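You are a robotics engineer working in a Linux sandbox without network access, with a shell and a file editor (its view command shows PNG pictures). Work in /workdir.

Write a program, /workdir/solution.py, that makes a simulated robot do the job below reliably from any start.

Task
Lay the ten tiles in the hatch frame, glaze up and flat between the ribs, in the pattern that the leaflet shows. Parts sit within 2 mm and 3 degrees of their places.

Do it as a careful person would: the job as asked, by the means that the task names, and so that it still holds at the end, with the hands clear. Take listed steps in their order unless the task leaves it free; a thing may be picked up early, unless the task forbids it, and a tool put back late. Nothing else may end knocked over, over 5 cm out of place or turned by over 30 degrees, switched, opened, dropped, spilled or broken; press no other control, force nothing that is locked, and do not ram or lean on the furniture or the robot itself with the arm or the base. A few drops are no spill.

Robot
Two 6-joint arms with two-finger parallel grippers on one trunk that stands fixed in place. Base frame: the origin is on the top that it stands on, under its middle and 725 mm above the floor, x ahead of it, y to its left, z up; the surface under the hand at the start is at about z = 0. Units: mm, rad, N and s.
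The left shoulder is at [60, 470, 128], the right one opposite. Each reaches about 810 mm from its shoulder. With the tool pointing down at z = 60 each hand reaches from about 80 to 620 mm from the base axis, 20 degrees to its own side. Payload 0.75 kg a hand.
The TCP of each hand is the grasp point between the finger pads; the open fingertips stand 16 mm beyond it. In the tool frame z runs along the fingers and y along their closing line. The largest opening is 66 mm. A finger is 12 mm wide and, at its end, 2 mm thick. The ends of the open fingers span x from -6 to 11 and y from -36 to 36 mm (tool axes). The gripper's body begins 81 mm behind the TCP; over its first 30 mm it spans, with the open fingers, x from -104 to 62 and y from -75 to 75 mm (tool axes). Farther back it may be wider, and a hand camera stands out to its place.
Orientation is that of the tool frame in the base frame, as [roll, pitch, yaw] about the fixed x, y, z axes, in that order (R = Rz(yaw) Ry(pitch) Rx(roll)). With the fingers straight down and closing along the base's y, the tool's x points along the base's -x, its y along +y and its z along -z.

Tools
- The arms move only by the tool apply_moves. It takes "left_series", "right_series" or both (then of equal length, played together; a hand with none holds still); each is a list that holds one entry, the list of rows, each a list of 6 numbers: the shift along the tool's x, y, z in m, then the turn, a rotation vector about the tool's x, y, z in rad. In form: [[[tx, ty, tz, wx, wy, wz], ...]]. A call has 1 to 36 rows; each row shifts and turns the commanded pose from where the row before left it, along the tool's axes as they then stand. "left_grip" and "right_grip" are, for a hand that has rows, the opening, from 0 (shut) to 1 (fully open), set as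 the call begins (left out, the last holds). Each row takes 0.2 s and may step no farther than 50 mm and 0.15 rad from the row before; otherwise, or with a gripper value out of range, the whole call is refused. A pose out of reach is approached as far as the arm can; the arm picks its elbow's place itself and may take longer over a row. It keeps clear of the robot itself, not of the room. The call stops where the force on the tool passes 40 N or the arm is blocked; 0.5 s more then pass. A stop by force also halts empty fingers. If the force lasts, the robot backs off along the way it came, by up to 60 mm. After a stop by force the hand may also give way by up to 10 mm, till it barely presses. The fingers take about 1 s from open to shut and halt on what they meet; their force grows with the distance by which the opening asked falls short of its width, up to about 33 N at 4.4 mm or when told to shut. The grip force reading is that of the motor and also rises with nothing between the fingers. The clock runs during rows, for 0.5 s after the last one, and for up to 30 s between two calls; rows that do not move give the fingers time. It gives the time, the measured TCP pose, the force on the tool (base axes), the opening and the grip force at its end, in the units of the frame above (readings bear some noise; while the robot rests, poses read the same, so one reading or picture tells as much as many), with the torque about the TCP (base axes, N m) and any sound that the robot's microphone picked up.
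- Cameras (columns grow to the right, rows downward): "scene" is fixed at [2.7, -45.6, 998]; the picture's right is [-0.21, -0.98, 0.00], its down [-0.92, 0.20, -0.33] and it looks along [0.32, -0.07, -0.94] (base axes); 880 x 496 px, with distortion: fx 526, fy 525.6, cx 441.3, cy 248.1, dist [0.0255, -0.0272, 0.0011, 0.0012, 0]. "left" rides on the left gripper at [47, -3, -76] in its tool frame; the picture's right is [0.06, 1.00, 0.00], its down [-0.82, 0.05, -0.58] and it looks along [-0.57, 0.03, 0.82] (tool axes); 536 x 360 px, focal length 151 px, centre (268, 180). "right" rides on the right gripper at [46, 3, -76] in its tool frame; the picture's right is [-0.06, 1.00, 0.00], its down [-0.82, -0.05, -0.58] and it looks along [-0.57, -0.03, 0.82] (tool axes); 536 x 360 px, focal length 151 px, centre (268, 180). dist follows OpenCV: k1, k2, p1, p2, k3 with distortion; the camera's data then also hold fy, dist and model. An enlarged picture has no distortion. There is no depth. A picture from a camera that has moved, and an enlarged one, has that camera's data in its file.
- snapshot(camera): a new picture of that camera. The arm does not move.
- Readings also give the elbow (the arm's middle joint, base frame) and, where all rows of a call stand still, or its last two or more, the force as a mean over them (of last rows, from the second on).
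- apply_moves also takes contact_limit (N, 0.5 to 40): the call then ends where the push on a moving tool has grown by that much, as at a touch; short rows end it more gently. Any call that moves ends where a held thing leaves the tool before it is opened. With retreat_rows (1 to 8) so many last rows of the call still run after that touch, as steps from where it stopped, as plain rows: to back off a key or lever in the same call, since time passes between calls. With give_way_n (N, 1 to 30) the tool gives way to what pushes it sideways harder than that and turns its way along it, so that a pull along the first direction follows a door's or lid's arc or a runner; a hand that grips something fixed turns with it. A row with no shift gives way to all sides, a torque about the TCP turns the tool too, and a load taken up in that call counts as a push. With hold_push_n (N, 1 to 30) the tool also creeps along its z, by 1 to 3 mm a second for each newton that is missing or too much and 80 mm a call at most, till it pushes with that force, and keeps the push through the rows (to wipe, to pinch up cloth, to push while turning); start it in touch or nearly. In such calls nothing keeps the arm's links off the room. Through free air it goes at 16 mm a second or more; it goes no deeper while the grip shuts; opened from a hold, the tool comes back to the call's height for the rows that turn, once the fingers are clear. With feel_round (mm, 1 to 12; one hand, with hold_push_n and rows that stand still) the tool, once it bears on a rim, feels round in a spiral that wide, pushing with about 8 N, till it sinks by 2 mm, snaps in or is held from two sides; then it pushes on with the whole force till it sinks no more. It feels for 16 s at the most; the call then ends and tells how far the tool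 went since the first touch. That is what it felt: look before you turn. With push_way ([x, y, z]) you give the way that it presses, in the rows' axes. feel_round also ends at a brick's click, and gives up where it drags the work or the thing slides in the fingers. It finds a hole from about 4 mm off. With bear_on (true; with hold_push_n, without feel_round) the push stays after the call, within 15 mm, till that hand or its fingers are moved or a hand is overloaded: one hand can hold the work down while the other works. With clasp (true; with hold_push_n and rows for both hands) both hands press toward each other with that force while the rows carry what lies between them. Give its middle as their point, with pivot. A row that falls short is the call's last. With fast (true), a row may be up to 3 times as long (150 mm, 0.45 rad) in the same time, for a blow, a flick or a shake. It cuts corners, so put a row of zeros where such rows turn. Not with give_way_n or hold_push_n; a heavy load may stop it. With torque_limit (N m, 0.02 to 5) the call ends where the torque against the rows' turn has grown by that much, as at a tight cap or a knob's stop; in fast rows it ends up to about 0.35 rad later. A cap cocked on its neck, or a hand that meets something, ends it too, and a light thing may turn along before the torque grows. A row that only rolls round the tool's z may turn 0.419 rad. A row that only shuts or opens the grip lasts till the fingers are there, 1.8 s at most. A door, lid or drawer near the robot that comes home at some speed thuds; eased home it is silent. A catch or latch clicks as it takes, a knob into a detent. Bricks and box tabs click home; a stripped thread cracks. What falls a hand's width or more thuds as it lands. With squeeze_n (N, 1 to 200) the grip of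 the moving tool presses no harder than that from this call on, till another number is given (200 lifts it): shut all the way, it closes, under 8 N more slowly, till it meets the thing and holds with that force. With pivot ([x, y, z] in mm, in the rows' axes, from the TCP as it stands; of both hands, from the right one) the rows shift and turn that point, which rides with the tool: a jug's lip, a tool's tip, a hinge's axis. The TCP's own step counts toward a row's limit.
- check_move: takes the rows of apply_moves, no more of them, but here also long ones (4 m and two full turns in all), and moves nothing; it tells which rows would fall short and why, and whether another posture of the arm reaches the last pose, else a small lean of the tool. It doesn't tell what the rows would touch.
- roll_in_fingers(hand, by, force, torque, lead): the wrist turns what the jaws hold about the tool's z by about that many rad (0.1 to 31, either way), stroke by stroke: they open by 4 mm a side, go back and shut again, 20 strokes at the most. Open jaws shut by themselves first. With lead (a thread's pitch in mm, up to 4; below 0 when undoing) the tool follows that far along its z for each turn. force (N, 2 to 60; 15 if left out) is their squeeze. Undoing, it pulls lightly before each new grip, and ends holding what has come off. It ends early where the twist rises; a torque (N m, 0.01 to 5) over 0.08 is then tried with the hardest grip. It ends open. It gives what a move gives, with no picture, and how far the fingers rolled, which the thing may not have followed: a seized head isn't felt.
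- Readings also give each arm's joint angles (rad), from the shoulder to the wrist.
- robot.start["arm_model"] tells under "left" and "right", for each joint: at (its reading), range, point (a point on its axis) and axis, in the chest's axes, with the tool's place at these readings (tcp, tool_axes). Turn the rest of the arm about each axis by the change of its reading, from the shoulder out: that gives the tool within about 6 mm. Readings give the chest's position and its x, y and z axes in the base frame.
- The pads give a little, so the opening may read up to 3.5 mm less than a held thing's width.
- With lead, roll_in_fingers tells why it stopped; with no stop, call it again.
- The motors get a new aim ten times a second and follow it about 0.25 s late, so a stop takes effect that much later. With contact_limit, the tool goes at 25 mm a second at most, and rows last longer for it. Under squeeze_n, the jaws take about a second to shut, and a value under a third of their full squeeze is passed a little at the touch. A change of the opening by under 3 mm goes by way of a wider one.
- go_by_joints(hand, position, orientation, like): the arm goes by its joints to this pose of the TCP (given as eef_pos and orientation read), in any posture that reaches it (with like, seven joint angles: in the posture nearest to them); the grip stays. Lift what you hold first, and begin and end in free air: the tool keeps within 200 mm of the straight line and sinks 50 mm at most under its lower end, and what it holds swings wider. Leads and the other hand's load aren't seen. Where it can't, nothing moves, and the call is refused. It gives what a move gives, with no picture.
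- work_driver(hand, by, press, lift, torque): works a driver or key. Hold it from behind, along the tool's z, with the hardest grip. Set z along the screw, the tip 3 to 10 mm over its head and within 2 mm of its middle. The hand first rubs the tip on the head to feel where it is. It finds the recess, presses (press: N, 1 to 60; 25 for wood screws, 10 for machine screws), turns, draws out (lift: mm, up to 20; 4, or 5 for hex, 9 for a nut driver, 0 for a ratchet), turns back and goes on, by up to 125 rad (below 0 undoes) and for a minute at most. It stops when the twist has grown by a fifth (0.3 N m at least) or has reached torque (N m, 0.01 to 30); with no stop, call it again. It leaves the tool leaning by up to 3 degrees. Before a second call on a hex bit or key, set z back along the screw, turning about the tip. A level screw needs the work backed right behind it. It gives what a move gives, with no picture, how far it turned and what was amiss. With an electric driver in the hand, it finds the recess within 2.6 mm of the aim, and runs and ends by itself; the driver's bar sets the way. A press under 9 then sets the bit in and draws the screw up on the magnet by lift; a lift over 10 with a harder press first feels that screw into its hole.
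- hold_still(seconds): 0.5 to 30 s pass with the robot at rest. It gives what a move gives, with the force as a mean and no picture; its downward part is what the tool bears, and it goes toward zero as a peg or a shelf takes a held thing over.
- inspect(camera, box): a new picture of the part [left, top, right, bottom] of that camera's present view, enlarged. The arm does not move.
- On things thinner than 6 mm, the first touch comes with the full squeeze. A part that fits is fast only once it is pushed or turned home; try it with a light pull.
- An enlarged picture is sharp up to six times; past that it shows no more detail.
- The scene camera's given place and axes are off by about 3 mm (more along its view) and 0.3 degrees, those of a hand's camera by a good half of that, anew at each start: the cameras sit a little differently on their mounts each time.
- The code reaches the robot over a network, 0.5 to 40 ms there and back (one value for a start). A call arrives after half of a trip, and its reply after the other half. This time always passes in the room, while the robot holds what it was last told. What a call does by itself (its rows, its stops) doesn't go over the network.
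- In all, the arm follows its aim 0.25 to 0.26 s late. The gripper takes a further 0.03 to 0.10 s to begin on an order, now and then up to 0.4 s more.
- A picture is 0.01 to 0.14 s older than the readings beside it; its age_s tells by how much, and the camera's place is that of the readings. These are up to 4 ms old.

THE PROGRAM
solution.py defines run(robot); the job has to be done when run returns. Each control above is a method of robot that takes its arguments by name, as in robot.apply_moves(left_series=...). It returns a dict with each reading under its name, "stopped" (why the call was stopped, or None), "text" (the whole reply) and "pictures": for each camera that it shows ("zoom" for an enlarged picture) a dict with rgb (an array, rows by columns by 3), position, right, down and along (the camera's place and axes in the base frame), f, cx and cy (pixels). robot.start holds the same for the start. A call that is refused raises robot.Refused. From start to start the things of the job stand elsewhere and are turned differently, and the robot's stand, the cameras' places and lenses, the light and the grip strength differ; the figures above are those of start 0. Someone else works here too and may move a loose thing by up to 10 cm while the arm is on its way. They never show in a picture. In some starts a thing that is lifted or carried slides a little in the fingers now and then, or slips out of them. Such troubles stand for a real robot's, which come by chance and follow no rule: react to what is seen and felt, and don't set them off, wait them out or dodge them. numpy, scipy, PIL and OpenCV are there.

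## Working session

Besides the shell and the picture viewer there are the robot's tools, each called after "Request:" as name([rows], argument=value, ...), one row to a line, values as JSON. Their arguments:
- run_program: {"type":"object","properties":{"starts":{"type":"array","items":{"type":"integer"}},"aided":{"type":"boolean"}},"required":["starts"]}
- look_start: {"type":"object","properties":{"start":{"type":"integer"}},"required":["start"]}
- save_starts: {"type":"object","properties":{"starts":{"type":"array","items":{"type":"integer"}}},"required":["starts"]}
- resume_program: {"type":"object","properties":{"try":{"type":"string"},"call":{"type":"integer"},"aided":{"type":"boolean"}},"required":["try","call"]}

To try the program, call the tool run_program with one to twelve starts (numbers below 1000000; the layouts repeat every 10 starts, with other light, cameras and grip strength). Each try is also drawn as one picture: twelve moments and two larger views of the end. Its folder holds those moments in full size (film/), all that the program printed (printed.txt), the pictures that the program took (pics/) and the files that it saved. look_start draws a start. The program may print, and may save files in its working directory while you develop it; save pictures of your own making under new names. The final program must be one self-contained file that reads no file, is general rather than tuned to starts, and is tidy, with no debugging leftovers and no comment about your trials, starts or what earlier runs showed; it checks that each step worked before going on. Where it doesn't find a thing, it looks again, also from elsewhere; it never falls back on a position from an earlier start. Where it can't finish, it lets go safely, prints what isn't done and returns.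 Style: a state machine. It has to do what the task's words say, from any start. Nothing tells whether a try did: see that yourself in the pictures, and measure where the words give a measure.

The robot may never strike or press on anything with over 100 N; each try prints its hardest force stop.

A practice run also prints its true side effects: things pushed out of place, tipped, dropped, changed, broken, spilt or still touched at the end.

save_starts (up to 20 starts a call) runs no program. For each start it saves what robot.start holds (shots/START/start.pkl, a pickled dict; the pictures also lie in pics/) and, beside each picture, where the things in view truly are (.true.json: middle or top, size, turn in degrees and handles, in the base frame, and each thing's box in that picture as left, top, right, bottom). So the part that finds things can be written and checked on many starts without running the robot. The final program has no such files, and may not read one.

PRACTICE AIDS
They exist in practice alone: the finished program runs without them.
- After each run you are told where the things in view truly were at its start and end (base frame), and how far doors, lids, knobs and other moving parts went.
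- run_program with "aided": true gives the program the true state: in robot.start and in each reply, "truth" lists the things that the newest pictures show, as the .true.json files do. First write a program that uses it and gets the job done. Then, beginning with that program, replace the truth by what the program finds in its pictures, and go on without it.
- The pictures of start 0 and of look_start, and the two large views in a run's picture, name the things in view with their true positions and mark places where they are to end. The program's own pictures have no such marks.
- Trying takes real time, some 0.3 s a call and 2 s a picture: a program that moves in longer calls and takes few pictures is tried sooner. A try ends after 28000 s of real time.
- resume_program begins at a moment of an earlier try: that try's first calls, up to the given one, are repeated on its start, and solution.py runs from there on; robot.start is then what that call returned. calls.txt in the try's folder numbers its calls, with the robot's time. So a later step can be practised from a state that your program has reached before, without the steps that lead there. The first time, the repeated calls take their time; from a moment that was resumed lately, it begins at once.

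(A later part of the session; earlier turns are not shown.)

```bash
cd /workdir; cat src/c_fit.py
```

```text
# ---------------------------------------------------------------- fitting outlines to pictures

# Points on a thing's edges, 1 mm apart, the edges' ways, their outward sides, weights and a detector.
Edges = namedtuple("Edges", "points ways sides weights detect")
# The pose in the camera's axes, its covariance, and how many points were seen and agree.
Fit = namedtuple("Fit", "pose spread seen agree")
STRIDE = 0.5  # px between the samples across an edge
PITCH = 6.0  # px between the places where an edge is crossed
SCATTER = 1.0  # px; more than one point's noise, since neighbouring points share their errors
UP = np.array([0.0, 0.0, 1.0])


def spread_of(shift, height, tilt, yaw):
    return np.diag(np.array([shift, shift, height, tilt, tilt, yaw], float) ** 2)


def sound(fit, share, least):
    return fit.agree >= max(least, share * fit.seen)


def merit(fit):
    return fit.agree - 0.6 * fit.seen


def surprise(T, expected, spread):
    """The squared distance of a pose from the one expected, in units of its covariance."""
    error = twist_of(inverse(expected) @ T)
    return error @ np.linalg.solve(spread, error)


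def slope_of(profiles):
    return gaussian_filter1d(profiles, 1.5, axis=1, order=1, truncate=3) / STRIDE


def light_of(rgb):
    return (rgb / 255) ** 2.2


def either_side(signal, scales):
    """The means of a signal over some 2 mm inside and outside of each sample."""
    inside, outside = np.zeros_like(signal), np.zeros_like(signal)
    for k, scale in enumerate(scales):
        near, far = (int(round(v)) for v in np.array([0.4, 2.2]) * max(scale, 1.5) / STRIDE)
        window = np.r_[np.zeros(far + near + 1), np.ones(far - near) / (far - near)]
        inside[k], outside[k] = (np.convolve(np.nan_to_num(signal[k]), w, "same") for w in (window, window[::-1]))
    return inside, outside


# A detector takes the colours across an edge and the px per mm. It gives a response that peaks
# at the edge, and a gate from 0 to 1 for how well the surroundings suit that edge.

def brightening(profiles, _):
    return slope_of(np.log(profiles.mean(2) + 30)) / 0.07, 1.0


def shade_end(profiles, _):
    """The end of a dark wall. What is lighter than the ground before it counts as that ground."""
    log = np.log(profiles.mean(2) + 30)
    ground = np.nan_to_num(np.fmax.reduce(log[:, :log.shape[1] // 3], 1, keepdims=True), nan=9)
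    return slope_of(np.minimum(log, ground + 0.08)) / 0.04, 1.0


def band_end(profiles, scales):
    """The end of a light band; thin lines don't count."""
    log = np.log(profiles.mean(2) + 30)
    bands = [grey_opening(np.nan_to_num(row), int(2.6 * scale / STRIDE) + 1) for row, scale in zip(log, scales)]
    return -slope_of(bands + 0 * log) / 0.07, 1.0


def light_line(profiles, scales):
    log = np.log(profiles.mean(2) + 30)
    widths = np.maximum(1.1, 0.6 * scales) / STRIDE
    return np.array([-gaussian_filter1d(row, width, order=2, truncate=3) * width ** 2 / 0.02
                     for row, width in zip(log, widths)]), 1.0


def black_end(profiles, scales):
    light = light_of(profiles).mean(2) + 0.006
    inside, outside = either_side(light, scales)
    gate = np.clip((outside / (inside + 1e-6) - 1.1) / 0.5, 0, 1)
    return slope_of(light) / np.nan_to_num(light).mean(1, keepdims=True).clip(0.01) / 0.08, gate


def face_end(profiles, _):
    """The end of a smooth face, be it darker or, where it mirrors a lamp, lighter than what follows."""
    change = np.sqrt((slope_of(np.log(profiles + 25)) ** 2).mean(2))
    known = np.nan_to_num(change, nan=1)
    grain = 3 * np.percentile(known[:, :known.shape[1] // 2], 30) + 0.015
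    before = np.roll(maximum_filter1d(known, 17, axis=1), 15, axis=1)
    return change / grain, np.clip(2 - before / grain, 0, 1)


def tint_end(glaze, grey):
    """A detector for the end of a glaze's tint, which neither shadows nor reflections change much."""
    def tint_of(rgb):
        light = light_of(rgb) / grey
        return light - light.mean(-1, keepdims=True)

    strength = np.linalg.norm(tint_of(glaze)) + 1e-4
    hue = tint_of(glaze) / strength

    def detect(profiles, scales):
        tint = tint_of(profiles) / strength
        off_hue = np.abs(tint @ np.cross(hue, np.ones(3) / np.sqrt(3)))
        signal = np.maximum(0, tint @ hue - np.maximum(0, 1.5 * off_hue - 0.2))
        inside, outside = either_side(signal, scales)
        return -slope_of(signal) / 0.06, np.clip(((inside - outside) / (inside + 0.05) - 0.25) / 0.35, 0, 1)
    return detect


def thinned(picture, T, edges):
    """The edge points that are in the picture, evenly spaced there."""
    at = picture.project(T, edges.points)
    run = np.cumsum(np.linalg.norm(picture.project(T, edges.points + edges.ways) - at, axis=1))
    keep = (np.diff(run // PITCH, prepend=0) > 0) & (edges.weights > 0)
    keep &= ((at > 0) & (at < picture.hidden.shape[::-1])).all(1)
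    return Edges(*(part[keep] for part in edges[:4]), edges.detect)


def cross_edges(picture, T, edges, reach):
    """Looks across each edge point. Gives the pixel shift per twist, and the candidates:
    for each its point's number, its offset in px and its strength."""
    at = picture.project(T, edges.points)
    tangent = picture.project(T, edges.points + edges.ways) - at
    tangent /= np.linalg.norm(tangent, axis=1)[:, None]
    normal = np.c_[-tangent[:, 1], tangent[:, 0]]
    scales = ((picture.project(T, edges.points + edges.sides) - at) * normal).sum(1)
    normal *= np.where(scales < 0, -1, 1)[:, None]
    steps = np.arange(-reach - 14, reach + 14.1, STRIDE)
    pixels = (at[:, None, None] + steps[:, None, None] * normal[:, None, None]
              + np.linspace(-0.6, 0.6, 7)[:, None] * PITCH * tangent[:, None, None])
    profiles = picture.sample(pixels.reshape(len(at), -1, 2)).reshape(len(at), -1, 7, 3).mean(2)
    response, gate = edges.detect(profiles, np.clip(np.abs(scales), 0.3, 5))
    strength = np.nan_to_num(np.maximum(response, 0) / (1 + np.abs(response)) * gate)
    a, b, c = response[:, :-2], response[:, 1:-1], response[:, 2:]
    i, k = np.nonzero((b > a) & (b >= c) & (strength[:, 1:-1] > 0.15) & (np.abs(steps[1:-1]) <= reach))
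    offsets = steps[k + 1] + STRIDE * 0.5 * (a - c)[i, k] / (a - 2 * b + c)[i, k]
    X = carry(T, edges.points)
    pull = np.c_[normal, -(normal * X[:, :2]).sum(1) / X[:, 2]] * picture.f[0] / X[:, 2:] @ T[:3, :3]
    seen = np.isfinite(response[:, len(steps) // 2])
    return np.c_[pull, np.cross(edges.points, pull)], i, offsets, strength[i, k + 1], seen


def fit_outline(picture, start, spread, edges_at, reaches):
    """The pose near `start` (covariance `spread`) at which the most edge points agree with the
    picture. edges_at(T) lists the edges to be seen at the pose T."""
    root, T, rng = np.linalg.cholesky(spread), start, np.random.default_rng(0)
    for reach in reaches:
        rows, offsets, strengths, worths, owners, seen = [], [], [], [], [], 0
        for edges in edges_at(T):
            edges = thinned(picture, T, edges)
            if len(edges.points):
                J, i, offset, strength, visible = cross_edges(picture, T, edges, reach)
                rows.append(J[i] @ root)
                offsets.append(offset)
                strengths.append(strength)
                worths.append(edges.weights[i])
                owners.append(i + 10000 * len(rows))
                seen += edges.weights[visible].sum()
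        if sum(map(len, rows)) < 6:
            return Fit(start, spread, seen, 0)
        A, d, w, worths, owners = map(np.concatenate, (rows, offsets, strengths, worths, owners))
        prior = np.linalg.solve(root, twist_of(inverse(T) @ start))
        d, w = d - A @ prior, w * worths

        def score(X, width):
            return np.exp(-0.5 * ((X @ A.T - d) / width) ** 2) @ w - 0.5 * (X ** 2).sum(1)

        picks = rng.choice(len(d), (1500 if reach > 4 else 50, 7), p=w ** 2 / (w ** 2).sum())
        B = A[picks].transpose(0, 2, 1)
        X = np.linalg.solve(B @ A[picks] + 0.25 * np.eye(6), B @ d[picks][..., None])[..., 0]
        X = np.vstack([-prior, X[np.argsort(-score(X, 1.2))[:25]]])
        for width in (1.5, 1.2, 1.0, 0.8, 0.8, 0.8):
            trust = w * np.exp(-0.5 * ((X @ A.T - d) / width) ** 2) / SCATTER ** 2
            H = (A.T * trust[:, None]) @ A + np.eye(6)
            X = np.linalg.solve(H, ((trust * d) @ A)[..., None])[..., 0]
        best = score(X, 0.8).argmax()
        T = T @ twist(root @ (X[best] + prior))
    close = np.abs(A @ X[best] - d) < 1.2
    agree = sum(dict(zip(owners[close], worths[close])).values())
    return Fit(T, root @ np.linalg.inv(H[best]) @ root.T, seen, agree)


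def box_points(colour, margin=0.0):
    half = np.array(SIZES[colour]) / 2 + margin
    return np.vstack([corners(half), corners(half, THICK)])


def cover(picture, tiles, margin):
    """A mask of what some tiles hide, given as (colour, pose in the camera's axes)."""
    mask = np.zeros(picture.hidden.shape, np.uint8)
    for colour, T in tiles:
        pixels = picture.project(T, box_points(colour, margin))
        cv2.fillConvexPoly(mask, cv2.convexHull(np.round(pixels).astype(np.int32)), 1)
    return mask > 0


def glaze_of(picture, T, colour):
    """The colour that the picture shows on a tile at the pose T; None if too little is seen."""
    half = np.array(SIZES[colour]) / 2 - 2.5
    x, y = np.meshgrid(np.linspace(-half[0], half[0], 24), np.linspace(-half[1], half[1], 14))
    rgb = picture.sample(picture.project(T, np.dstack([x, y, 0 * x + THICK]))).reshape(-1, 3)
    rgb = rgb[np.isfinite(rgb[:, 0])]
    return np.median(rgb, 0) if len(rgb) > 25 else None


def edges_of(segments, eye, inset):
    """Points on level edges, their ways, outward sides, and the slant at which `eye` sees them:
    above zero it looks over the edge from inside."""
    points, ways = along(segments, 1.0, inset)
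    sides = np.cross(ways, UP)
    return points, ways, sides, ((points - eye) * sides).sum(1) / (eye[2] - points[:, 2])


def tile_edges(picture, T, colour, near=0.15):
    """A tile's rounded top edge, and the white border of a square one. The sides that face the
    camera are less sharp, and have the weight `near`."""
    glaze, eye, half = glaze_of(picture, T, colour), inverse(T)[:3, 3], np.array(SIZES[colour]) / 2
    if glaze is None:
        return []
    points, ways, sides, slant = edges_of(outline(half, THICK), eye, 2.5)
    inward = 0.08 + ROUNDING * (1 + slant - np.hypot(1, slant)) * np.where(slant > 0, 1, 0.5)
    far = slant > -0.06

    def group(inward, weights, detect):
        return Edges(points - inward[:, None] * sides, ways, sides, weights, detect)

    if colour == "black":
        inside, outside = picture.sample(picture.project(T, [points - 3 * sides, points + 2 * sides])).mean(2)
        dark = far & ~(inside > outside)
        return [group(inward + 0.07, 0.6 * dark, black_end),
                group(np.where(dark, inward + 0.27, ROUNDING - 0.1), np.where(far, 1 - 0.6 * dark, 2 * near), face_end)]
    groups = [group(inward, np.where(far, 1, near), tint_end(glaze, picture.grey()))]
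    if colour in ("blue", "yellow"):
        points, ways, sides, _ = edges_of(outline(half - BORDER, THICK), eye, 2.5)
        groups.append(Edges(points, ways, sides, np.ones(len(points)), light_line))
    return groups


def fit_tile(picture, colour, start, spread, reaches=(14, 4, 3)):
    return fit_outline(picture, start, spread, lambda T: tile_edges(picture, T, colour), reaches)


def frame_edges(picture, T, laid):
    """Ribs, rim and the tiles `laid`, given as (colour, pose in the frame)."""
    eye = inverse(T)[:3, 3]
    covered = cover(picture, [(colour, T @ place) for colour, place in laid], 1.0)

    def clear(points, ways, sides, weights, detect):
        u = np.clip(np.round(picture.project(T, points)).astype(int), 0, np.array(covered.shape[::-1]) - 1)
        return Edges(points, ways, sides, weights * ~covered[u[:, 1], u[:, 0]], detect)

    points, ways, sides, slant = edges_of([((*a, CREST), (*b, CREST)) for a, b in RIBS], eye, 0)
    between_crossings = np.abs((points * ways).sum(1) % 26 - 13) < 10
    groups = [clear(points, ways, sides, 1.0 * between_crossings, light_line)]
    points, ways, sides, slant = edges_of(outline(INNER, WALL), eye, 4)
    groups.append(clear(points, ways, sides, np.clip(slant / 0.2, 0, 1), shade_end))
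    points, ways, sides, slant = edges_of(outline(OUTER, RIM), eye, 4)
    groups.append(clear(points, ways, sides, np.full(len(points), 0.3), band_end))
    for colour, place in laid:
        R = place[:3, :3].T
        groups += [Edges(carry(place, e.points), e.ways @ R, e.sides @ R, 0.3 * e.weights, e.detect)
                   for e in tile_edges(picture, T @ place, colour, near=0)]
    return groups


def fit_frame(picture, start, spread, laid=(), reaches=(14, 5, 3)):
    return fit_outline(picture, start, spread, lambda T: frame_edges(picture, T, laid), reaches)


def sweep_frame(picture, start, spread, seed):
    """Searches widely for the pose at which the frame's lines run along edges of the picture."""
    field = edge_field(np.log(picture.rgb + 10), picture.hidden, 1.0)
    points, ways = along(frame_lines(), 9)
    rng, mean = np.random.default_rng(seed), np.zeros(6)
    for blur, count in zip((14, 11, 8, 6, 5, 4, 3, 2, 1.5), (5000, *[1200] * 8)):
        draws = rng.multivariate_normal(mean, spread, count)
        R = (start[:3, :3] @ turn(draws[:, 3:])).transpose(0, 2, 1)
        X, E = points @ R + carry(start, draws[:, :3])[:, None], ways @ R
        u = X[..., :2] / np.maximum(X[..., 2:], 1.0)
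        t = E[..., :2] - u * E[..., 2:]
        g = cv2.remap(cv2.GaussianBlur(field, (0, 0), blur),
                      (u * picture.f + picture.centre).astype(np.float32), None, cv2.INTER_LINEAR)
        scores = -((g[..., 0] * (t[..., 0] ** 2 - t[..., 1] ** 2) + g[..., 1] * 2 * t[..., 0] * t[..., 1])
                   / (t ** 2).sum(-1)).sum(1)
        best = draws[np.argsort(-scores)[:40]]
        mean = best[:6].mean(0)
        spread = 1.2 * (best - mean).T @ (best - mean) / len(best)
    return start @ twist(mean)


# ---------------------------------------------------------------- the fingers in the picture

# A hand's axes: origin between the fingertips, x to the camera's side, y along the closing line,
# z up the fingers.
HAND = pose((2.3, 0, 16), np.diag([1.0, -1.0, -1.0]))  # in the tool's axes


def finger_line(gap, side):
    """A finger's outline in the hand's axes: knuckle, back, tip, inner edge and root."""
    points = np.array([[21, 55, 60], [21, 20, 57], [13, 20, 40], [5, 1.8, 0], [5, 0, 0],
                       [-5, 0, 0], [-23.5, 5.5, 50], [-60, 0, 80], [-60, 300, 80], [5, 300, 70]])
    return (points + [0, gap / 2, 0]) * [1, side, 1]


def hide_fingers(picture, mount, gap):
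    mask = np.zeros(picture.hidden.shape, np.uint8)
    for side in (-1, 1):
        pixels = picture.project(inverse(mount), finger_line(gap, side))
        cv2.fillPoly(mask, [np.round(pixels).astype(np.int32)], 1)
    picture.hidden = cv2.dilate(mask, np.ones((5, 5))) > 0


def fit_fingers(picture, mount, gap):
    """The hand's pose in the camera's axes, from the outline of its fingertips."""
    groups = []
    for side in (-1, 1):
        back, outer, a, b, inner = finger_line(gap, side)[2:7]
        for segment, weight in (((outer + 0.4 * (back - outer), outer), 0.5), ((a, b), 1),
                                ((b, b + 0.5 * (inner - b)), 0.5)):
            points, ways = along([segment], 1.0, inset=1.5)
            sides = side * np.cross(ways, points - mount[:3, 3])
            sides /= np.linalg.norm(sides, axis=1)[:, None]
            groups.append(Edges(points, ways, sides, np.full(len(points), weight), brightening))
    return fit_outline(picture, inverse(mount), spread_of(3, 3, 0.003, 0.003), lambda T: groups, (45, 8, 3))
```

```bash
cd /workdir; cat src/d_arm.py src/e_plan.py
```

```text
# ---------------------------------------------------------------- the arms

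JOINTS = [0, 1, 3, 4, 5, 6]  # of the seven angles that are read, these move
OPEN = 66.0
WRIST = (0, 0, 216)  # in the hand's axes
REACH = 601.0  # of the wrist from the shoulder, with the elbow still a little bent
EASY_REACH = 580.0
NEAREST = 195.0  # to its own base that a hand travels
TRAVEL = 45.0  # height of the fingertips on the way
CLOSE_VIEW = [103, 0, 433, 222]  # the part of a hand's picture that shows the work
TIP_VIEW = [198, 110, 338, 204]


class Chain:
    """An arm's geometry as the robot gives it, from the joints to the hand."""

    def __init__(self, start, name):
        model, chest = start["arm_model"][name], np.array(start["chest position"], float)
        self.at = np.array(model["at"])[JOINTS]
        self.points = np.array(model["point"])[JOINTS] + chest
        self.axes = np.array(model["axis"], float)[JOINTS]
        self.axes /= np.linalg.norm(self.axes, axis=1)[:, None]
        self.limits = np.array(model["range"])[JOINTS]
        u, _, vt = np.linalg.svd(np.array(model["tool_axes"]).T)
        self.hand = pose(np.array(model["tcp"]) + chest, u @ vt) @ HAND

    def forward(self, q):
        """The hand's pose, and where each joint's axis lies and points."""
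        T, points, axes = np.eye(4), [], []
        for point, axis, R in zip(self.points, self.axes, turn(self.axes * (q - self.at)[:, None])):
            points.append(carry(T, point))
            axes.append(T[:3, :3] @ axis)
            T = T @ pose(point - R @ point, R)
        return T @ self.hand, np.array(points), np.array(axes)

    def jacobian(self, q, point=None):
        """Shift of a point that rides with the hand, and the hand's turn, for each joint."""
        T, points, axes = self.forward(q)
        point = T[:3, 3] if point is None else point
        return T, np.vstack([np.cross(axes, point - points).T, axes.T])

    def solve(self, target, q):
        """The joint angles near q for a pose of the hand; None if there are none."""
        weights = np.array([1, 1, 1, 300, 300, 300])
        for _ in range(40):
            T, J = self.jacobian(q)
            error = weights * np.r_[target[:3, 3] - T[:3, 3], turn_of(target[:3, :3] @ T[:3, :3].T)]
            if np.abs(error).max() < 0.005:
                return q
            J *= weights[:, None]
            step = np.linalg.solve(J.T @ J + 4 * np.eye(6), J.T @ error)
            q = q + step * min(1, 0.5 / np.abs(step).max())
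        return None

    def posture(self, target, q):
        """Joint angles for any pose of the hand that points about downward, or None."""
        def bearing(T):
            return np.arctan2(*(T[:2, 3] - self.points[0, :2])[::-1])

        if np.linalg.norm(carry(target, WRIST) - self.points[1]) > REACH:
            return None
        now, q = self.forward(q)[0], q.copy()
        swing = wrapped(bearing(target) - bearing(now))
        q[0] += np.sign(self.axes[0, 2]) * swing
        q[5] += np.sign(self.axes[5, 2]) * (yaw_of(target) - yaw_of(now) - swing)
        q = self.solve(target, q)
        return None if q is None else wrapped(q)

    def load(self, q):
        """A measure of the torque that the arm's weight puts on each joint."""
        T, points, axes = self.forward(q)
        masses = [((points[1] + points[2]) / 2, 2), ((points[2] + points[4]) / 2, 3),
                  (0.65 * points[4] + 0.35 * T[:3, 3], 6)]
        return np.array([sum(np.cross(UP, at - points[j]) @ axes[j] for at, reach in masses if j < reach)
                         for j in range(6)]) / 1000


class Calibration:
    """How the true joint angles differ from those read: an offset each and a bend under load.
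    A Kalman filter learns both from the things that the hand's camera sees on the table."""

    def __init__(self, chain):
        self.chain = chain
        self.state = np.zeros(12)
        self.spread = np.diag(np.r_[0.02, 0.02, 0.03, 0.04, 0.05, 0.04, 0, 0.02, 0.04, 0.05, 0.05, 0] ** 2)

    def true(self, q):
        return q + self.state[:6] + self.state[6:] * self.chain.load(q)

    def read(self, true):
        q = true - self.state[:6]
        for _ in range(2):
            q = q + true - self.true(q)
        return q

    def hand(self, q):
        return self.chain.forward(self.true(q))[0]

    def effect(self, q, place):
        """How a thing seen at `place` seems to move, in its own axes, with each state."""
        J = np.kron(np.eye(2), place[:3, :3].T) @ self.chain.jacobian(self.true(q), place[:3, 3])[1]
        return np.hstack([J, J * self.chain.load(q)])

    def doubt(self, q, place):
        J = self.effect(q, place)
        return J @ self.spread @ J.T + spread_of(1.0, 0.8, 0.008, 0.008)

    def learn(self, q, in_hand, place, spread):
        """A thing that lies at `place` was seen at `in_hand`, both together within `spread`."""
        self.spread = self.spread + np.diag(np.r_[np.full(6, 0.001), np.zeros(6)] ** 2)
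        before, noise = self.state, spread + spread_of(0.7, 0.5, 0.005, 0.005)
        for _ in range(2):
            seen = self.hand(q) @ in_hand
            J = self.effect(q, seen)
            error = twist_of(inverse(seen) @ place) + J @ (self.state - before)
            S = J @ self.spread @ J.T + noise
            S = S + noise * max(0, error @ np.linalg.solve(S, error) / 8 - 1)
            gain = self.spread @ J.T @ np.linalg.inv(S)
            self.state = before + gain @ error
        self.spread = self.spread - gain @ J @ self.spread


class Friction:
    """How far each joint comes to rest from its command. A Kalman filter learns it move by move.

    Its state is, in groups of six: the error of the commanded pose as it is kept here; each joint's
    sag under load; its dead band; the band's growth with load; its overshoot after a long way;
    and a remainder that holds only nearby."""

    NOISE = np.radians([0.1, 0.18, 0.25, 0.1, 0.14, 0.14])
    NEARBY = np.radians(0.15)

    def __init__(self, chain):
        self.chain, self.pivot = chain, None
        self.state = np.radians([[0] * 6, [0, 1.45, 0.9, 0, 0, 0], [0.16, 0.57, 0.55, 0.13, 0.15, 0.12],
                                 [0, 0.66, 0, 0, 0, 0], [0, 0.07, 0.15, 0, 0, 0], [0] * 6]).ravel()
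        self.spread = np.diag(np.radians([[0] * 6, [0, 0.2, 0.5, 0, 0, 0], [0.04, 0.15, 0.1, 0.04, 0.04, 0.04],
                                          [0, 0.2, 0, 0, 0, 0], [0.05, 0.1, 0.1, 0.05, 0.05, 0.05],
                                          [0.15] * 6]).ravel() ** 2)

    def terms(self, q, change):
        load, way = self.chain.load(q), np.clip(change / np.radians(0.02), -1, 1)
        parts = (load, -way, -way * np.abs(load), np.tanh(change / 0.1), np.ones(6))
        return np.hstack([np.diag(part) for part in parts])

    def command(self, q, change=np.zeros(6)):
        """The command that ends a change of the joints at q; without a change, that keeps them there."""
        return q - self.terms(q, change) @ self.state[6:]

    def doubt_command(self, hand, shift):
        self.pivot = hand[:3, 3]
        self.spread[:6], self.spread[:, :6] = 0, 0
        self.spread[:6, :6] = spread_of(shift, shift, 0.003 * shift, 0.003 * shift)

    def learn(self, start, q, end):
        """A move from `start` to q ended at `end`. Gives the correction of the commanded pose."""
        change, miss = q - start, end - q
        kept = np.r_[np.ones(30), np.full(6, np.exp(-np.abs(change).max() / 0.7 - 0.03))]
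        self.state = self.state * kept
        self.spread = self.spread * np.outer(kept, kept) + np.diag(1 - kept ** 2) * self.NEARBY ** 2
        moved = (end - start) * np.sign(change) > np.radians(0.03)
        used = (np.abs(change) > np.radians(0.02)) & (moved | (miss * change < 0))
        H = np.hstack([np.linalg.pinv(self.chain.jacobian(q, self.pivot)[1]), self.terms(q, change)])[used]
        S = H @ self.spread @ H.T + np.diag(self.NOISE[used] ** 2)
        S += np.diag(np.maximum(0, miss[used] ** 2 / 6 - np.diag(S)))
        gain = self.spread @ H.T @ np.linalg.inv(S)
        self.state, self.spread = self.state + gain @ miss[used], self.spread - gain @ H @ self.spread
        correction = pose(self.pivot) @ twist(self.state[:6]) @ pose(-self.pivot)
        self.state[:6] = 0
        return correction


class Halted(Exception):
    """The robot ended a move early."""


class Arm:
    """Moves one hand to poses in the base frame, and takes its pictures.

    The joints stick: each trails its command by a band of friction. A move therefore aims that
    far past its end and then relaxes to the middle of the band, where the joint stays put."""

    def __init__(self, robot, name):
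        self.robot, self.name = robot, name
        self.chain = Chain(robot.start, name)
        self.calibration, self.friction = Calibration(self.chain), Friction(self.chain)
        self.shoulder = pose(self.chain.points[1])
        self.note(robot.start)
        self.command = self.chain.forward(self.friction.command(self.q))[0]
        self.friction.doubt_command(self.command, 3.0)
        self.lens = Picture(robot.start["pictures"][name])
        self.mount = inverse(self.hand()) @ self.lens.place
        self.knows_fingers = False

    def note(self, reply):
        tool = pose(reply[self.name + "_eef_pos"],
                    Rotation.from_euler("xyz", reply[self.name + "_orientation"]).as_matrix())
        rough = np.array(reply[self.name + "_joint angles"])[JOINTS]
        exact = self.chain.solve(tool @ HAND, rough)
        self.q = rough if exact is None else exact
        self.gap = reply[self.name + "_finger_gap"]

    def hand(self):
        return self.calibration.hand(self.q)

    def camera(self):
        return self.hand() @ self.mount

    def look(self, box=CLOSE_VIEW):
        if box is None:
            picture = Picture(self.robot.snapshot(camera=self.name)["pictures"][self.name])
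        else:
            picture = Picture(self.robot.inspect(camera=self.name, box=box)["pictures"]["zoom"])
        hide_fingers(picture, self.mount, self.gap)
        return picture

    def look_toward(self, point, points):
        """A close view that lies as far toward a point as it can while it still holds some others."""
        wanted, *kept = self.lens.project(inverse(self.camera()), [point, *points])[:, 0]
        width = CLOSE_VIEW[2] - CLOSE_VIEW[0]
        left = np.clip(wanted - width / 2, max(kept) + 12 - width, min(kept) - 12)
        left = int(np.clip(left, 0, self.lens.rgb.shape[1] - width))
        return self.look([left, CLOSE_VIEW[1], left + width, CLOSE_VIEW[3]])

    def find_fingers(self):
        """Measures where the camera truly sits, from the open fingertips in its picture."""
        if self.knows_fingers or self.gap < OPEN - 2:
            return
        picture = self.look(TIP_VIEW)
        picture.hidden[:] = False
        fit = fit_fingers(picture, self.mount, OPEN)
        if sound(fit, 0.88, 30):
            self.mount, self.knows_fingers = inverse(fit.pose), True

    def joints(self, target, margin=0.03):
        """The readings at which the hand is at `target`, or None if it can't get there."""
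        true = self.chain.posture(target, self.calibration.true(self.q))
        if true is None:
            return None
        q = self.calibration.read(true)
        inside = (q > self.chain.limits[:, 0] + margin) & (q < self.chain.limits[:, 1] - margin)
        return q if inside.all() else None

    def play(self, poses, opening=None):
        """Commands the hand, as the readings know it, through some poses."""
        rows = []
        for target in poses:
            step = twist_of(inverse(self.command @ inverse(HAND)) @ target @ inverse(HAND))
            count = int(max(np.linalg.norm(step[:3]) / 49, np.linalg.norm(step[3:]) / 0.148)) + 1
            for k in range(count):
                shift = turn(-step[3:] * k / count) @ step[:3] / count
                rows.append([*map(float, shift / 1000), *map(float, step[3:] / count)])
            self.command = target
        grip = {} if opening is None else {self.name + "_grip": float(np.clip(opening / OPEN, 0, 1))}
        for part in np.array_split(np.array(rows), (len(rows) + 35) // 36):
            reply = self.robot.apply_moves(**{self.name + "_series": [part.tolist()]}, **grip)
            self.note(reply)
            if reply["stopped"] or "out of reach" in reply["text"]:
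                self.halt(reply["stopped"] or "a pose was out of reach")

    def halt(self, reason):
        """After a move that was cut short, the robot counts its rows from where the hand is."""
        self.command = self.chain.forward(self.q)[0]
        self.friction.doubt_command(self.command, 7.0)
        raise Halted(reason)

    def grip(self, opening):
        self.play([self.command] * (2 + int(abs(opening - self.gap) / 12)), opening)

    def way_to(self, q, speed):
        """Commands that lead to the readings q in a straight line that keeps off the arm's own base."""
        change = q - self.q
        ends = [self.chain.forward(k)[0] for k in (self.q, q)]
        length = np.linalg.norm(ends[1][:3, 3] - ends[0][:3, 3])
        count = int(max(length / speed, np.abs(change).max() / 0.55) * 1.25 / 0.2) + 1
        least = min(250, *(apart(end, self.shoulder) for end in ends))
        poses = []
        for share in np.sin(np.arange(1, count + 1) / count * np.pi / 2) ** 1.5:
            between = self.q + share * change
            position = ends[0][:3, 3] + share * (ends[1][:3, 3] - ends[0][:3, 3])
            outward = position[:2] - self.shoulder[:2, 3]
            position[:2] += outward * max(0, least / np.linalg.norm(outward) - 1)
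            aim = self.chain.forward(self.friction.command(between, change))[0]
            aim[:3, 3] += position - self.chain.forward(between)[0][:3, 3]
            poses.append(aim)
        return poses + poses[-1:]

    def drive(self, q, speed=170.0, opening=None, touching=False):
        start = self.q
        self.play(self.way_to(q, speed) + [self.chain.forward(self.friction.command(q))[0]], opening)
        if np.linalg.norm((self.chain.forward(self.q)[0] - self.chain.forward(q)[0])[:3, 3]) > 28:
            self.friction = Friction(self.chain)
            self.halt("the hand ended far from its aim")
        if not touching:
            self.command = self.friction.learn(start, q, self.q) @ self.command

    def aim(self, target):
        q = self.joints(target)
        if q is None:
            raise Halted("out of reach")
        return q

    def go(self, target, speed=170.0, opening=None, touching=False):
        self.drive(self.aim(target), speed, opening, touching)

    def rub(self, target, strokes):
        """Presses on the way to `target` and swings the wrist, which draws the fingertips about."""
        q = self.aim(target)
        pressing = self.friction.command(q, q - self.q)
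        J = self.chain.jacobian(self.calibration.true(q))[1][:2, 3:5]
< truncated lines 313-327 >
...error(target) / bounds
        for moves in range(tries):
            error = self.error(target) / bounds
            if np.abs(error).max() < 1:
                break
            if moves >= 2 and first[2] < -1 and error[2] < min(-1, 0.75 * first[2]):
                self.friction = friction
                return False
            J = self.chain.jacobian(self.calibration.true(self.q))[1] / bounds[:, None]
            weights = np.array([5, 5, 2, 1, 1, 5])
            for big in ([], [0], [1], [2], [0, 1], [0, 2], [1, 2], [0, 1, 2]):
                moving, change = big + [3, 4, 5], np.zeros(6)
                change[moving] = np.linalg.lstsq(weights[:, None] * J[:, moving], weights * error, None)[0]
                if np.abs(error - J @ change).max() < 0.8:
                    break
            self.drive(self.q + np.clip(change, -0.1, 0.1), 40)
        return True

    def rise(self, height, leeway=4.0):
        """Lifts the fingertips to a height, drawing in where the arm is too short for that."""
        hand = self.hand()
        if hand[2, 3] < height - leeway:
            self.go(self.within_reach(raised(hand, height - hand[2, 3])), 120)

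    def within_reach(self, target):
        target = target.copy()
        wrist = carry(target, WRIST) - self.shoulder[:3, 3]
        allowed = np.sqrt((REACH - 3) ** 2 - wrist[2] ** 2)
        target[:2, 3] -= wrist[:2] * max(0, 1 - allowed / np.linalg.norm(wrist[:2]))
        return target

    def off_base(self, target):
        outward = np.r_[target[:2, 3] - self.shoulder[:2, 3], 0]
        return pose(outward * max(0, NEAREST / np.linalg.norm(outward) - 1)) @ target

    def leaning(self, target):
        """The pose, leant a little about the fingertips where that spares the arm a full stretch."""
        wrist = carry(target, WRIST) - self.shoulder[:3, 3]
        angle = np.clip((np.linalg.norm(wrist) - EASY_REACH) / WRIST[2], 0, 0.07)
        axis = np.cross(wrist, UP) / np.linalg.norm(wrist[:2])
        return pose(target[:3, 3], turn(angle * axis) @ target[:3, :3])

    def travel(self, target, opening=None):
        """Goes to `target` over everything that lies on the table."""
        unsure = 2.5 * np.sqrt(self.calibration.doubt(self.q, flat(*target[:2, 3], 0))[2, 2])
        clear = TRAVEL + unsure
        if apart(self.hand(), target) > 25:
            self.rise(clear, 8)
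        if apart(self.hand(), self.shoulder) < NEAREST - 10:
            self.go(self.off_base(self.hand()), 120)
        self.go(self.off_base(self.within_reach(raised(target, max(0, clear - target[2, 3])))), opening=opening)


# ---------------------------------------------------------------- what lies where, and how to take it

DEPTH = 5.0  # how far the fingertips reach down a tile's side
# In the hand's axes: the gripper's outline, and the points that must keep BASE_RADIUS from the arm's base.
BODY = [(x, side * y, 97) for x, y in ((-104, 35), (-25, 75), (25, 75), (75, 25)) for side in (-1, 1)]
BULK = [(20, 75, 97), (20, -75, 97), (-28, 75, 97), (-28, -75, 97), (38, 0, 140), (-57, 0, 140)]
BASE_RADIUS = 120.0
RELAY_COST = 4.5  # of setting a tile down for a new grip or for the other arm
TURNING_LEAN = 0.55  # of the hand that takes a tile to turn it over

Tile = namedtuple("Tile", "colour place")
# The hand's pose in the tile's axes, the tile's width between the fingers, and whether it is to be turned over.
Grip = namedtuple("Grip", "hand width turning", defaults=[False])


def alike(colour, place):
    """The poses in which a tile looks the same as at `place`."""
    square = SIZES[colour][0] == SIZES[colour][1]
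    return [place @ flat(0, 0, k * QUARTER) for k in range(0, 4, 1 if square else 2)]


def grips(colour):
    for k in range(4):
        length, width = np.roll(SIZES[colour], k)
        hand = flat(0, 0, k * QUARTER, THICK - DEPTH)
        if width < OPEN:
            for pitch in (0, 0.14, -0.14, 0.3, -0.3, 0.45, -0.45):
                yield Grip(hand @ twist((0, 0, 0, 0, pitch, 0)), width)
        if 30 < width < OPEN and colour not in GLAZES:
            yield Grip(hand @ twist((min(9, 0.35 * length) - length / 2, 0, -0.5, 0, -TURNING_LEAN, 0)), width, True)


def pitch_of(grip):
    return np.arccos(min(1, grip.hand[2, 2]))


def upended(tile, grip):
    """Rolls a tile over the edge that is farthest from the fingers, as far as the hand can lean.
    Gives the tile's pose then, that edge (x points away from the fingers) and the tile's height."""
    height = sum(SIZES[tile.colour]) - grip.width
    edge = tile.place @ flat(0, 0, yaw_of(grip.hand)) @ pose((height / 2, 0, 0))
    roll = TURNING_LEAN + (0.93 if height < 30 else 1.15)
    return edge @ twist((0, 0, 0, 0, roll, 0)) @ inverse(edge) @ tile.place, level(edge), height


def footprint(colour, place, margin=0.0):
    return carry(place, along(outline(np.array(SIZES[colour]) / 2 + margin), 8)[0])


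def fingertips(hand, gap):
    return carry(hand, [(x, side * (gap / 2 + 1.5), 0) for x in (-6, 0, 6) for side in (-1, 1)])


def strain(arm, hand):
    """How awkward a pose of the hand is: by the arm's stretch, and by how near the gripper's body
    comes to the leaflet at the back, the arm's own base and the trunk."""
    q = arm.joints(hand)
    if q is None or abs(q[5]) > arm.chain.limits[5, 1] - 0.25:
        return np.inf
    body, bulk = carry(hand, [*BODY, WRIST])[:, :2], carry(arm.chain.forward(q)[0], BULK)[:, :2]
    excess = [(np.linalg.norm(carry(hand, WRIST) - arm.shoulder[:3, 3]) - 540) / 22,
              (BASE_RADIUS + 6 - np.linalg.norm(bulk - arm.shoulder[:2, 3], axis=1).min()) / 2,
              (body[:, 0].max() - 470) / 35,
              (150 - np.linalg.norm(body - arm.shoulder[:2, 3], axis=1).min()) / 25,
              (100 - np.linalg.norm(body, axis=1).min()) / 20]
    return (np.maximum(excess, 0) ** 2).sum() + 0.08 * q[5] ** 2


class World:
    """Where the frame and the tiles are believed to be."""

    def __init__(self):
        self.frame = None
        self.loose = []  # tiles, in the base frame
        self.laid = {}  # for each filled slot, the tile's pose in the frame
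        self.fallen = []  # where tiles fell or were pushed, so that they may lie any way up
        self.misleading = []  # tiles that were not there on a closer look
        self.failed_grips = []  # the arm and its hand's pose for each pick that came to nothing

    def laid_tiles(self):
        return [Tile(slot.colour, place) for slot, place in self.laid.items()]

    def lacking(self, colour):
        return sum(slot.colour == colour for slot in SLOTS if slot not in self.laid)

    def complete(self):
        return self.frame is not None and len(self.loose) + len(self.laid) >= len(SLOTS)

    def forget(self, tile):
        self.loose = [other for other in self.loose if other is not tile]

    def is_laid(self, tile):
        return self.frame is not None and any(
            colour == tile.colour and apart(self.frame @ place, tile.place) < 22
            for colour, place in self.laid_tiles())

    def others(self, tile):
        """All tiles but one, loose or laid, in the base frame."""
        return ([other for other in self.loose if other is not tile]
                + [Tile(colour, self.frame @ place) for colour, place in self.laid_tiles()])

    def is_astray(self, tile):
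        """Whether a loose tile lies on the frame or on another tile."""
        return tile.place[2, 3] > 6 or (np.abs((inverse(self.frame) @ tile.place)[:2, 3]) < OUTER).all()

    def blocks(self, tile, slot):
        points = footprint(tile.colour, inverse(self.frame @ slot_pose(slot)) @ tile.place, -3)
        return self.is_astray(tile) and (np.abs(points[:, :2]) < np.array(SIZES[slot.colour]) / 2).all(1).any()

    def doubts(self, tile):
        """How often such a tile was looked for there in vain."""
        return sum(colour == tile.colour and apart(place, tile.place) < 20 for colour, place in self.misleading)

    def notice(self, plan, slack, trusted):
        """Takes up the loose tiles of a plan; a trusted one overrules what was known."""
        loose = [tile for tile in self.loose if tile.colour not in GLAZES]
        for colour in GLAZES:
            seen = [Tile(colour, place) for place in plan.tiles(colour, slack)]
            seen = sorted((tile for tile in seen if not self.is_laid(tile)), key=self.doubts)
            known = [tile for tile in self.loose if tile.colour == colour]
            first, second = (seen, known) if trusted else (known, seen)
            for tile in first:
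                second.sort(key=lambda other: -apart(other.place, tile.place))
                if second and apart(second[-1].place, tile.place) < (30 if trusted else 70):
                    second.pop()
            loose += (first + second)[:self.lacking(colour)]
        self.loose = loose

    def from_fall(self, tile):
        """The distance of a tile from the nearest place where one of its kind fell."""
        return min((apart(place, tile.place) for colour, place in self.fallen
                    if glaze_name(colour) == glaze_name(tile.colour)), default=np.inf)

    def may_be_upset(self, tile):
        return self.from_fall(tile) < 150

    def guess(self, plan, colour):
        """Tiles that a plan may show besides those known, short of those that misled before."""
        glaze, known = glaze_name(colour), self.others(None)
        tiles = [Tile(glaze, place) for place in plan.guesses(glaze, known)]
        upset = [Tile(glaze + " back", place) for place in plan.guesses(glaze + " back", known)]
        upset += [Tile(glaze, place @ flat(0, 0, QUARTER)) for place, _ in plan.standing(glaze)]
        tiles += [tile for tile in upset if self.may_be_upset(tile)]
        return sorted((tile for tile in tiles if self.doubts(tile) < 2),
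                      key=lambda tile: self.doubts(tile) + min(self.from_fall(tile) / 100, 2.5))

    def room(self, points, without=None):
        """For each point, the distance to the nearest thing that stands higher than it."""
        boxes = [(place, np.array(SIZES[colour]) / 2, place[2, 3] + THICK) for colour, place in self.others(without)]
        boxes += [(self.frame, OUTER, RIDGE), (self.frame @ pose((0, OUTER[1], 0)), (25, 18), RIDGE)]
        room = np.full(points.shape[:-1], np.inf)
        for place, half, top in boxes:
            beyond = np.maximum(np.abs(carry(inverse(place), points)[..., :2]) - half, 0)
            room = np.minimum(room, np.where(points[..., 2] < top, np.linalg.norm(beyond, axis=-1), np.inf))
        return room

    def finger_room(self, tile, grip):
        return self.room(fingertips(tile.place @ grip.hand, grip.width), tile).min()

    def pick_cost(self, arm, tile, grip):
        hand, crowding = tile.place @ grip.hand, max(0, 14 - self.finger_room(tile, grip)) / 2.5
        failures = sum(failed is arm and apart(tried, hand) < 25 and tried[:3, 0] @ hand[:3, 0] > 0.97
                       for failed, tried in self.failed_grips)
        lean = self.turning_cost(arm, tile, grip) if grip.turning else 45 * pitch_of(grip)
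        return strain(arm, arm.leaning(raised(hand, 12))) + crowding ** 2 + lean + 6 * failures

    def turning_cost(self, arm, tile, grip):
        """Of standing a tile on end where it lies; it needs room to fall, and the leaning gripper needs room too."""
        stood, edge, height = upended(tile, grip)
        hand, ahead = stood @ grip.hand, pose(edge[:3, 0] * (height + THICK)) @ tile.place
        room = self.room(np.vstack([footprint(tile.colour, ahead), carry(raised(hand, -12), BODY)]), tile).min()
        folded = min(apart(T @ grip.hand @ pose(WRIST), arm.shoulder) for T in (tile.place, stood))
        cramped = (max(0, 25 - room) / 4) ** 2 + (max(0, 260 - folded) / 25) ** 2
        return np.inf if self.is_astray(tile) else strain(arm, raised(hand, 30)) + cramped

    def beside_tiles(self, hand, width):
        """Whether the fingers, holding a tile in its slot, come down on a neighbour."""
        return self.room(fingertips(level(hand, RIM), width + 6)).min() < 2

    def best_goal(self, arm, slot, grip):
        """The cost and the pose in the frame of the best way round to lay a tile so gripped."""
        options = []
        for goal in alike(slot.colour, slot_pose(slot)):
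            hand = goal @ grip.hand
            outlook = np.abs(carry(hand, (60, 0, 0))[:2]) - INNER
            cost = (strain(arm, raised(self.frame @ hand, 20)) + max(0, outlook.max() + 20) / 25
                    + self.beside_tiles(self.frame @ hand, grip.width))
            options.append((cost, goal))
        return min(options, key=lambda option: option[0])

    def best_pick(self, arms, slot):
        """The arm, tile and grip that best fill or clear a slot, and whether that arm lays the tile."""
        tiles = [tile for tile in self.loose if tile.colour not in GLAZES or self.blocks(tile, slot)]
        tiles = tiles or [tile for tile in self.loose if tile.colour == slot.colour]
        laying = {arm: [self.best_goal(arm, slot, grip)[0] for grip in grips(slot.colour)] for arm in arms}
        least, best, relay = np.inf, None, RELAY_COST + min(map(min, laying.values()))
        for arm, tile in product(arms, tiles):
            for k, grip in enumerate(grips(tile.colour)):
                direct = laying[arm][k] if tile.colour == slot.colour and pitch_of(grip) < 0.2 else np.inf
                cost = (self.pick_cost(arm, tile, grip) + min(direct, relay) + 8 * self.doubts(tile)
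                        - 80 * self.is_astray(tile) - 12 * grip.turning)
                if cost < least:
                    least, best = cost, (arm, tile, grip, direct <= relay)
        return best

    def free_place(self, arm, taker, colour, grip):
        """A free place on the table where `arm` can set a tile down and `taker` can pick it up."""
        ring = footprint(colour, np.eye(4))
        places = [flat(x, y, yaw) for x in range(130, 440, 15) for y in range(-240, 241, 15)
                  for yaw in np.arange(6) * np.pi / 6]
        places = [place for place in places if max(apart(place, a.shoulder) for a in (arm, taker)) < 590]
        room = self.room(np.array([carry(place, ring) for place in places])).min(1)
        crowding = (np.maximum(0, 40 - room) / 9) ** 2
        rough = [max(0, max(apart(place, a.shoulder) for a in (arm, taker)) - 500) / 25
                 + max(0, 190 - place[0, 3]) / 30 for place in places] + crowding
        least, best = np.inf, None
        for k in np.argsort(rough)[:25]:
            taking = min(self.pick_cost(taker, Tile(colour, places[k]), option)
                         for option in grips(colour) if option.turning or colour in GLAZES and pitch_of(option) < 0.1)
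            for place in alike(colour, places[k]):
                cost = crowding[k] + taking + strain(arm, raised(place @ grip.hand, 20))
                if cost < least and room[k] > 8:
                    least, best = cost, place
        return best
```

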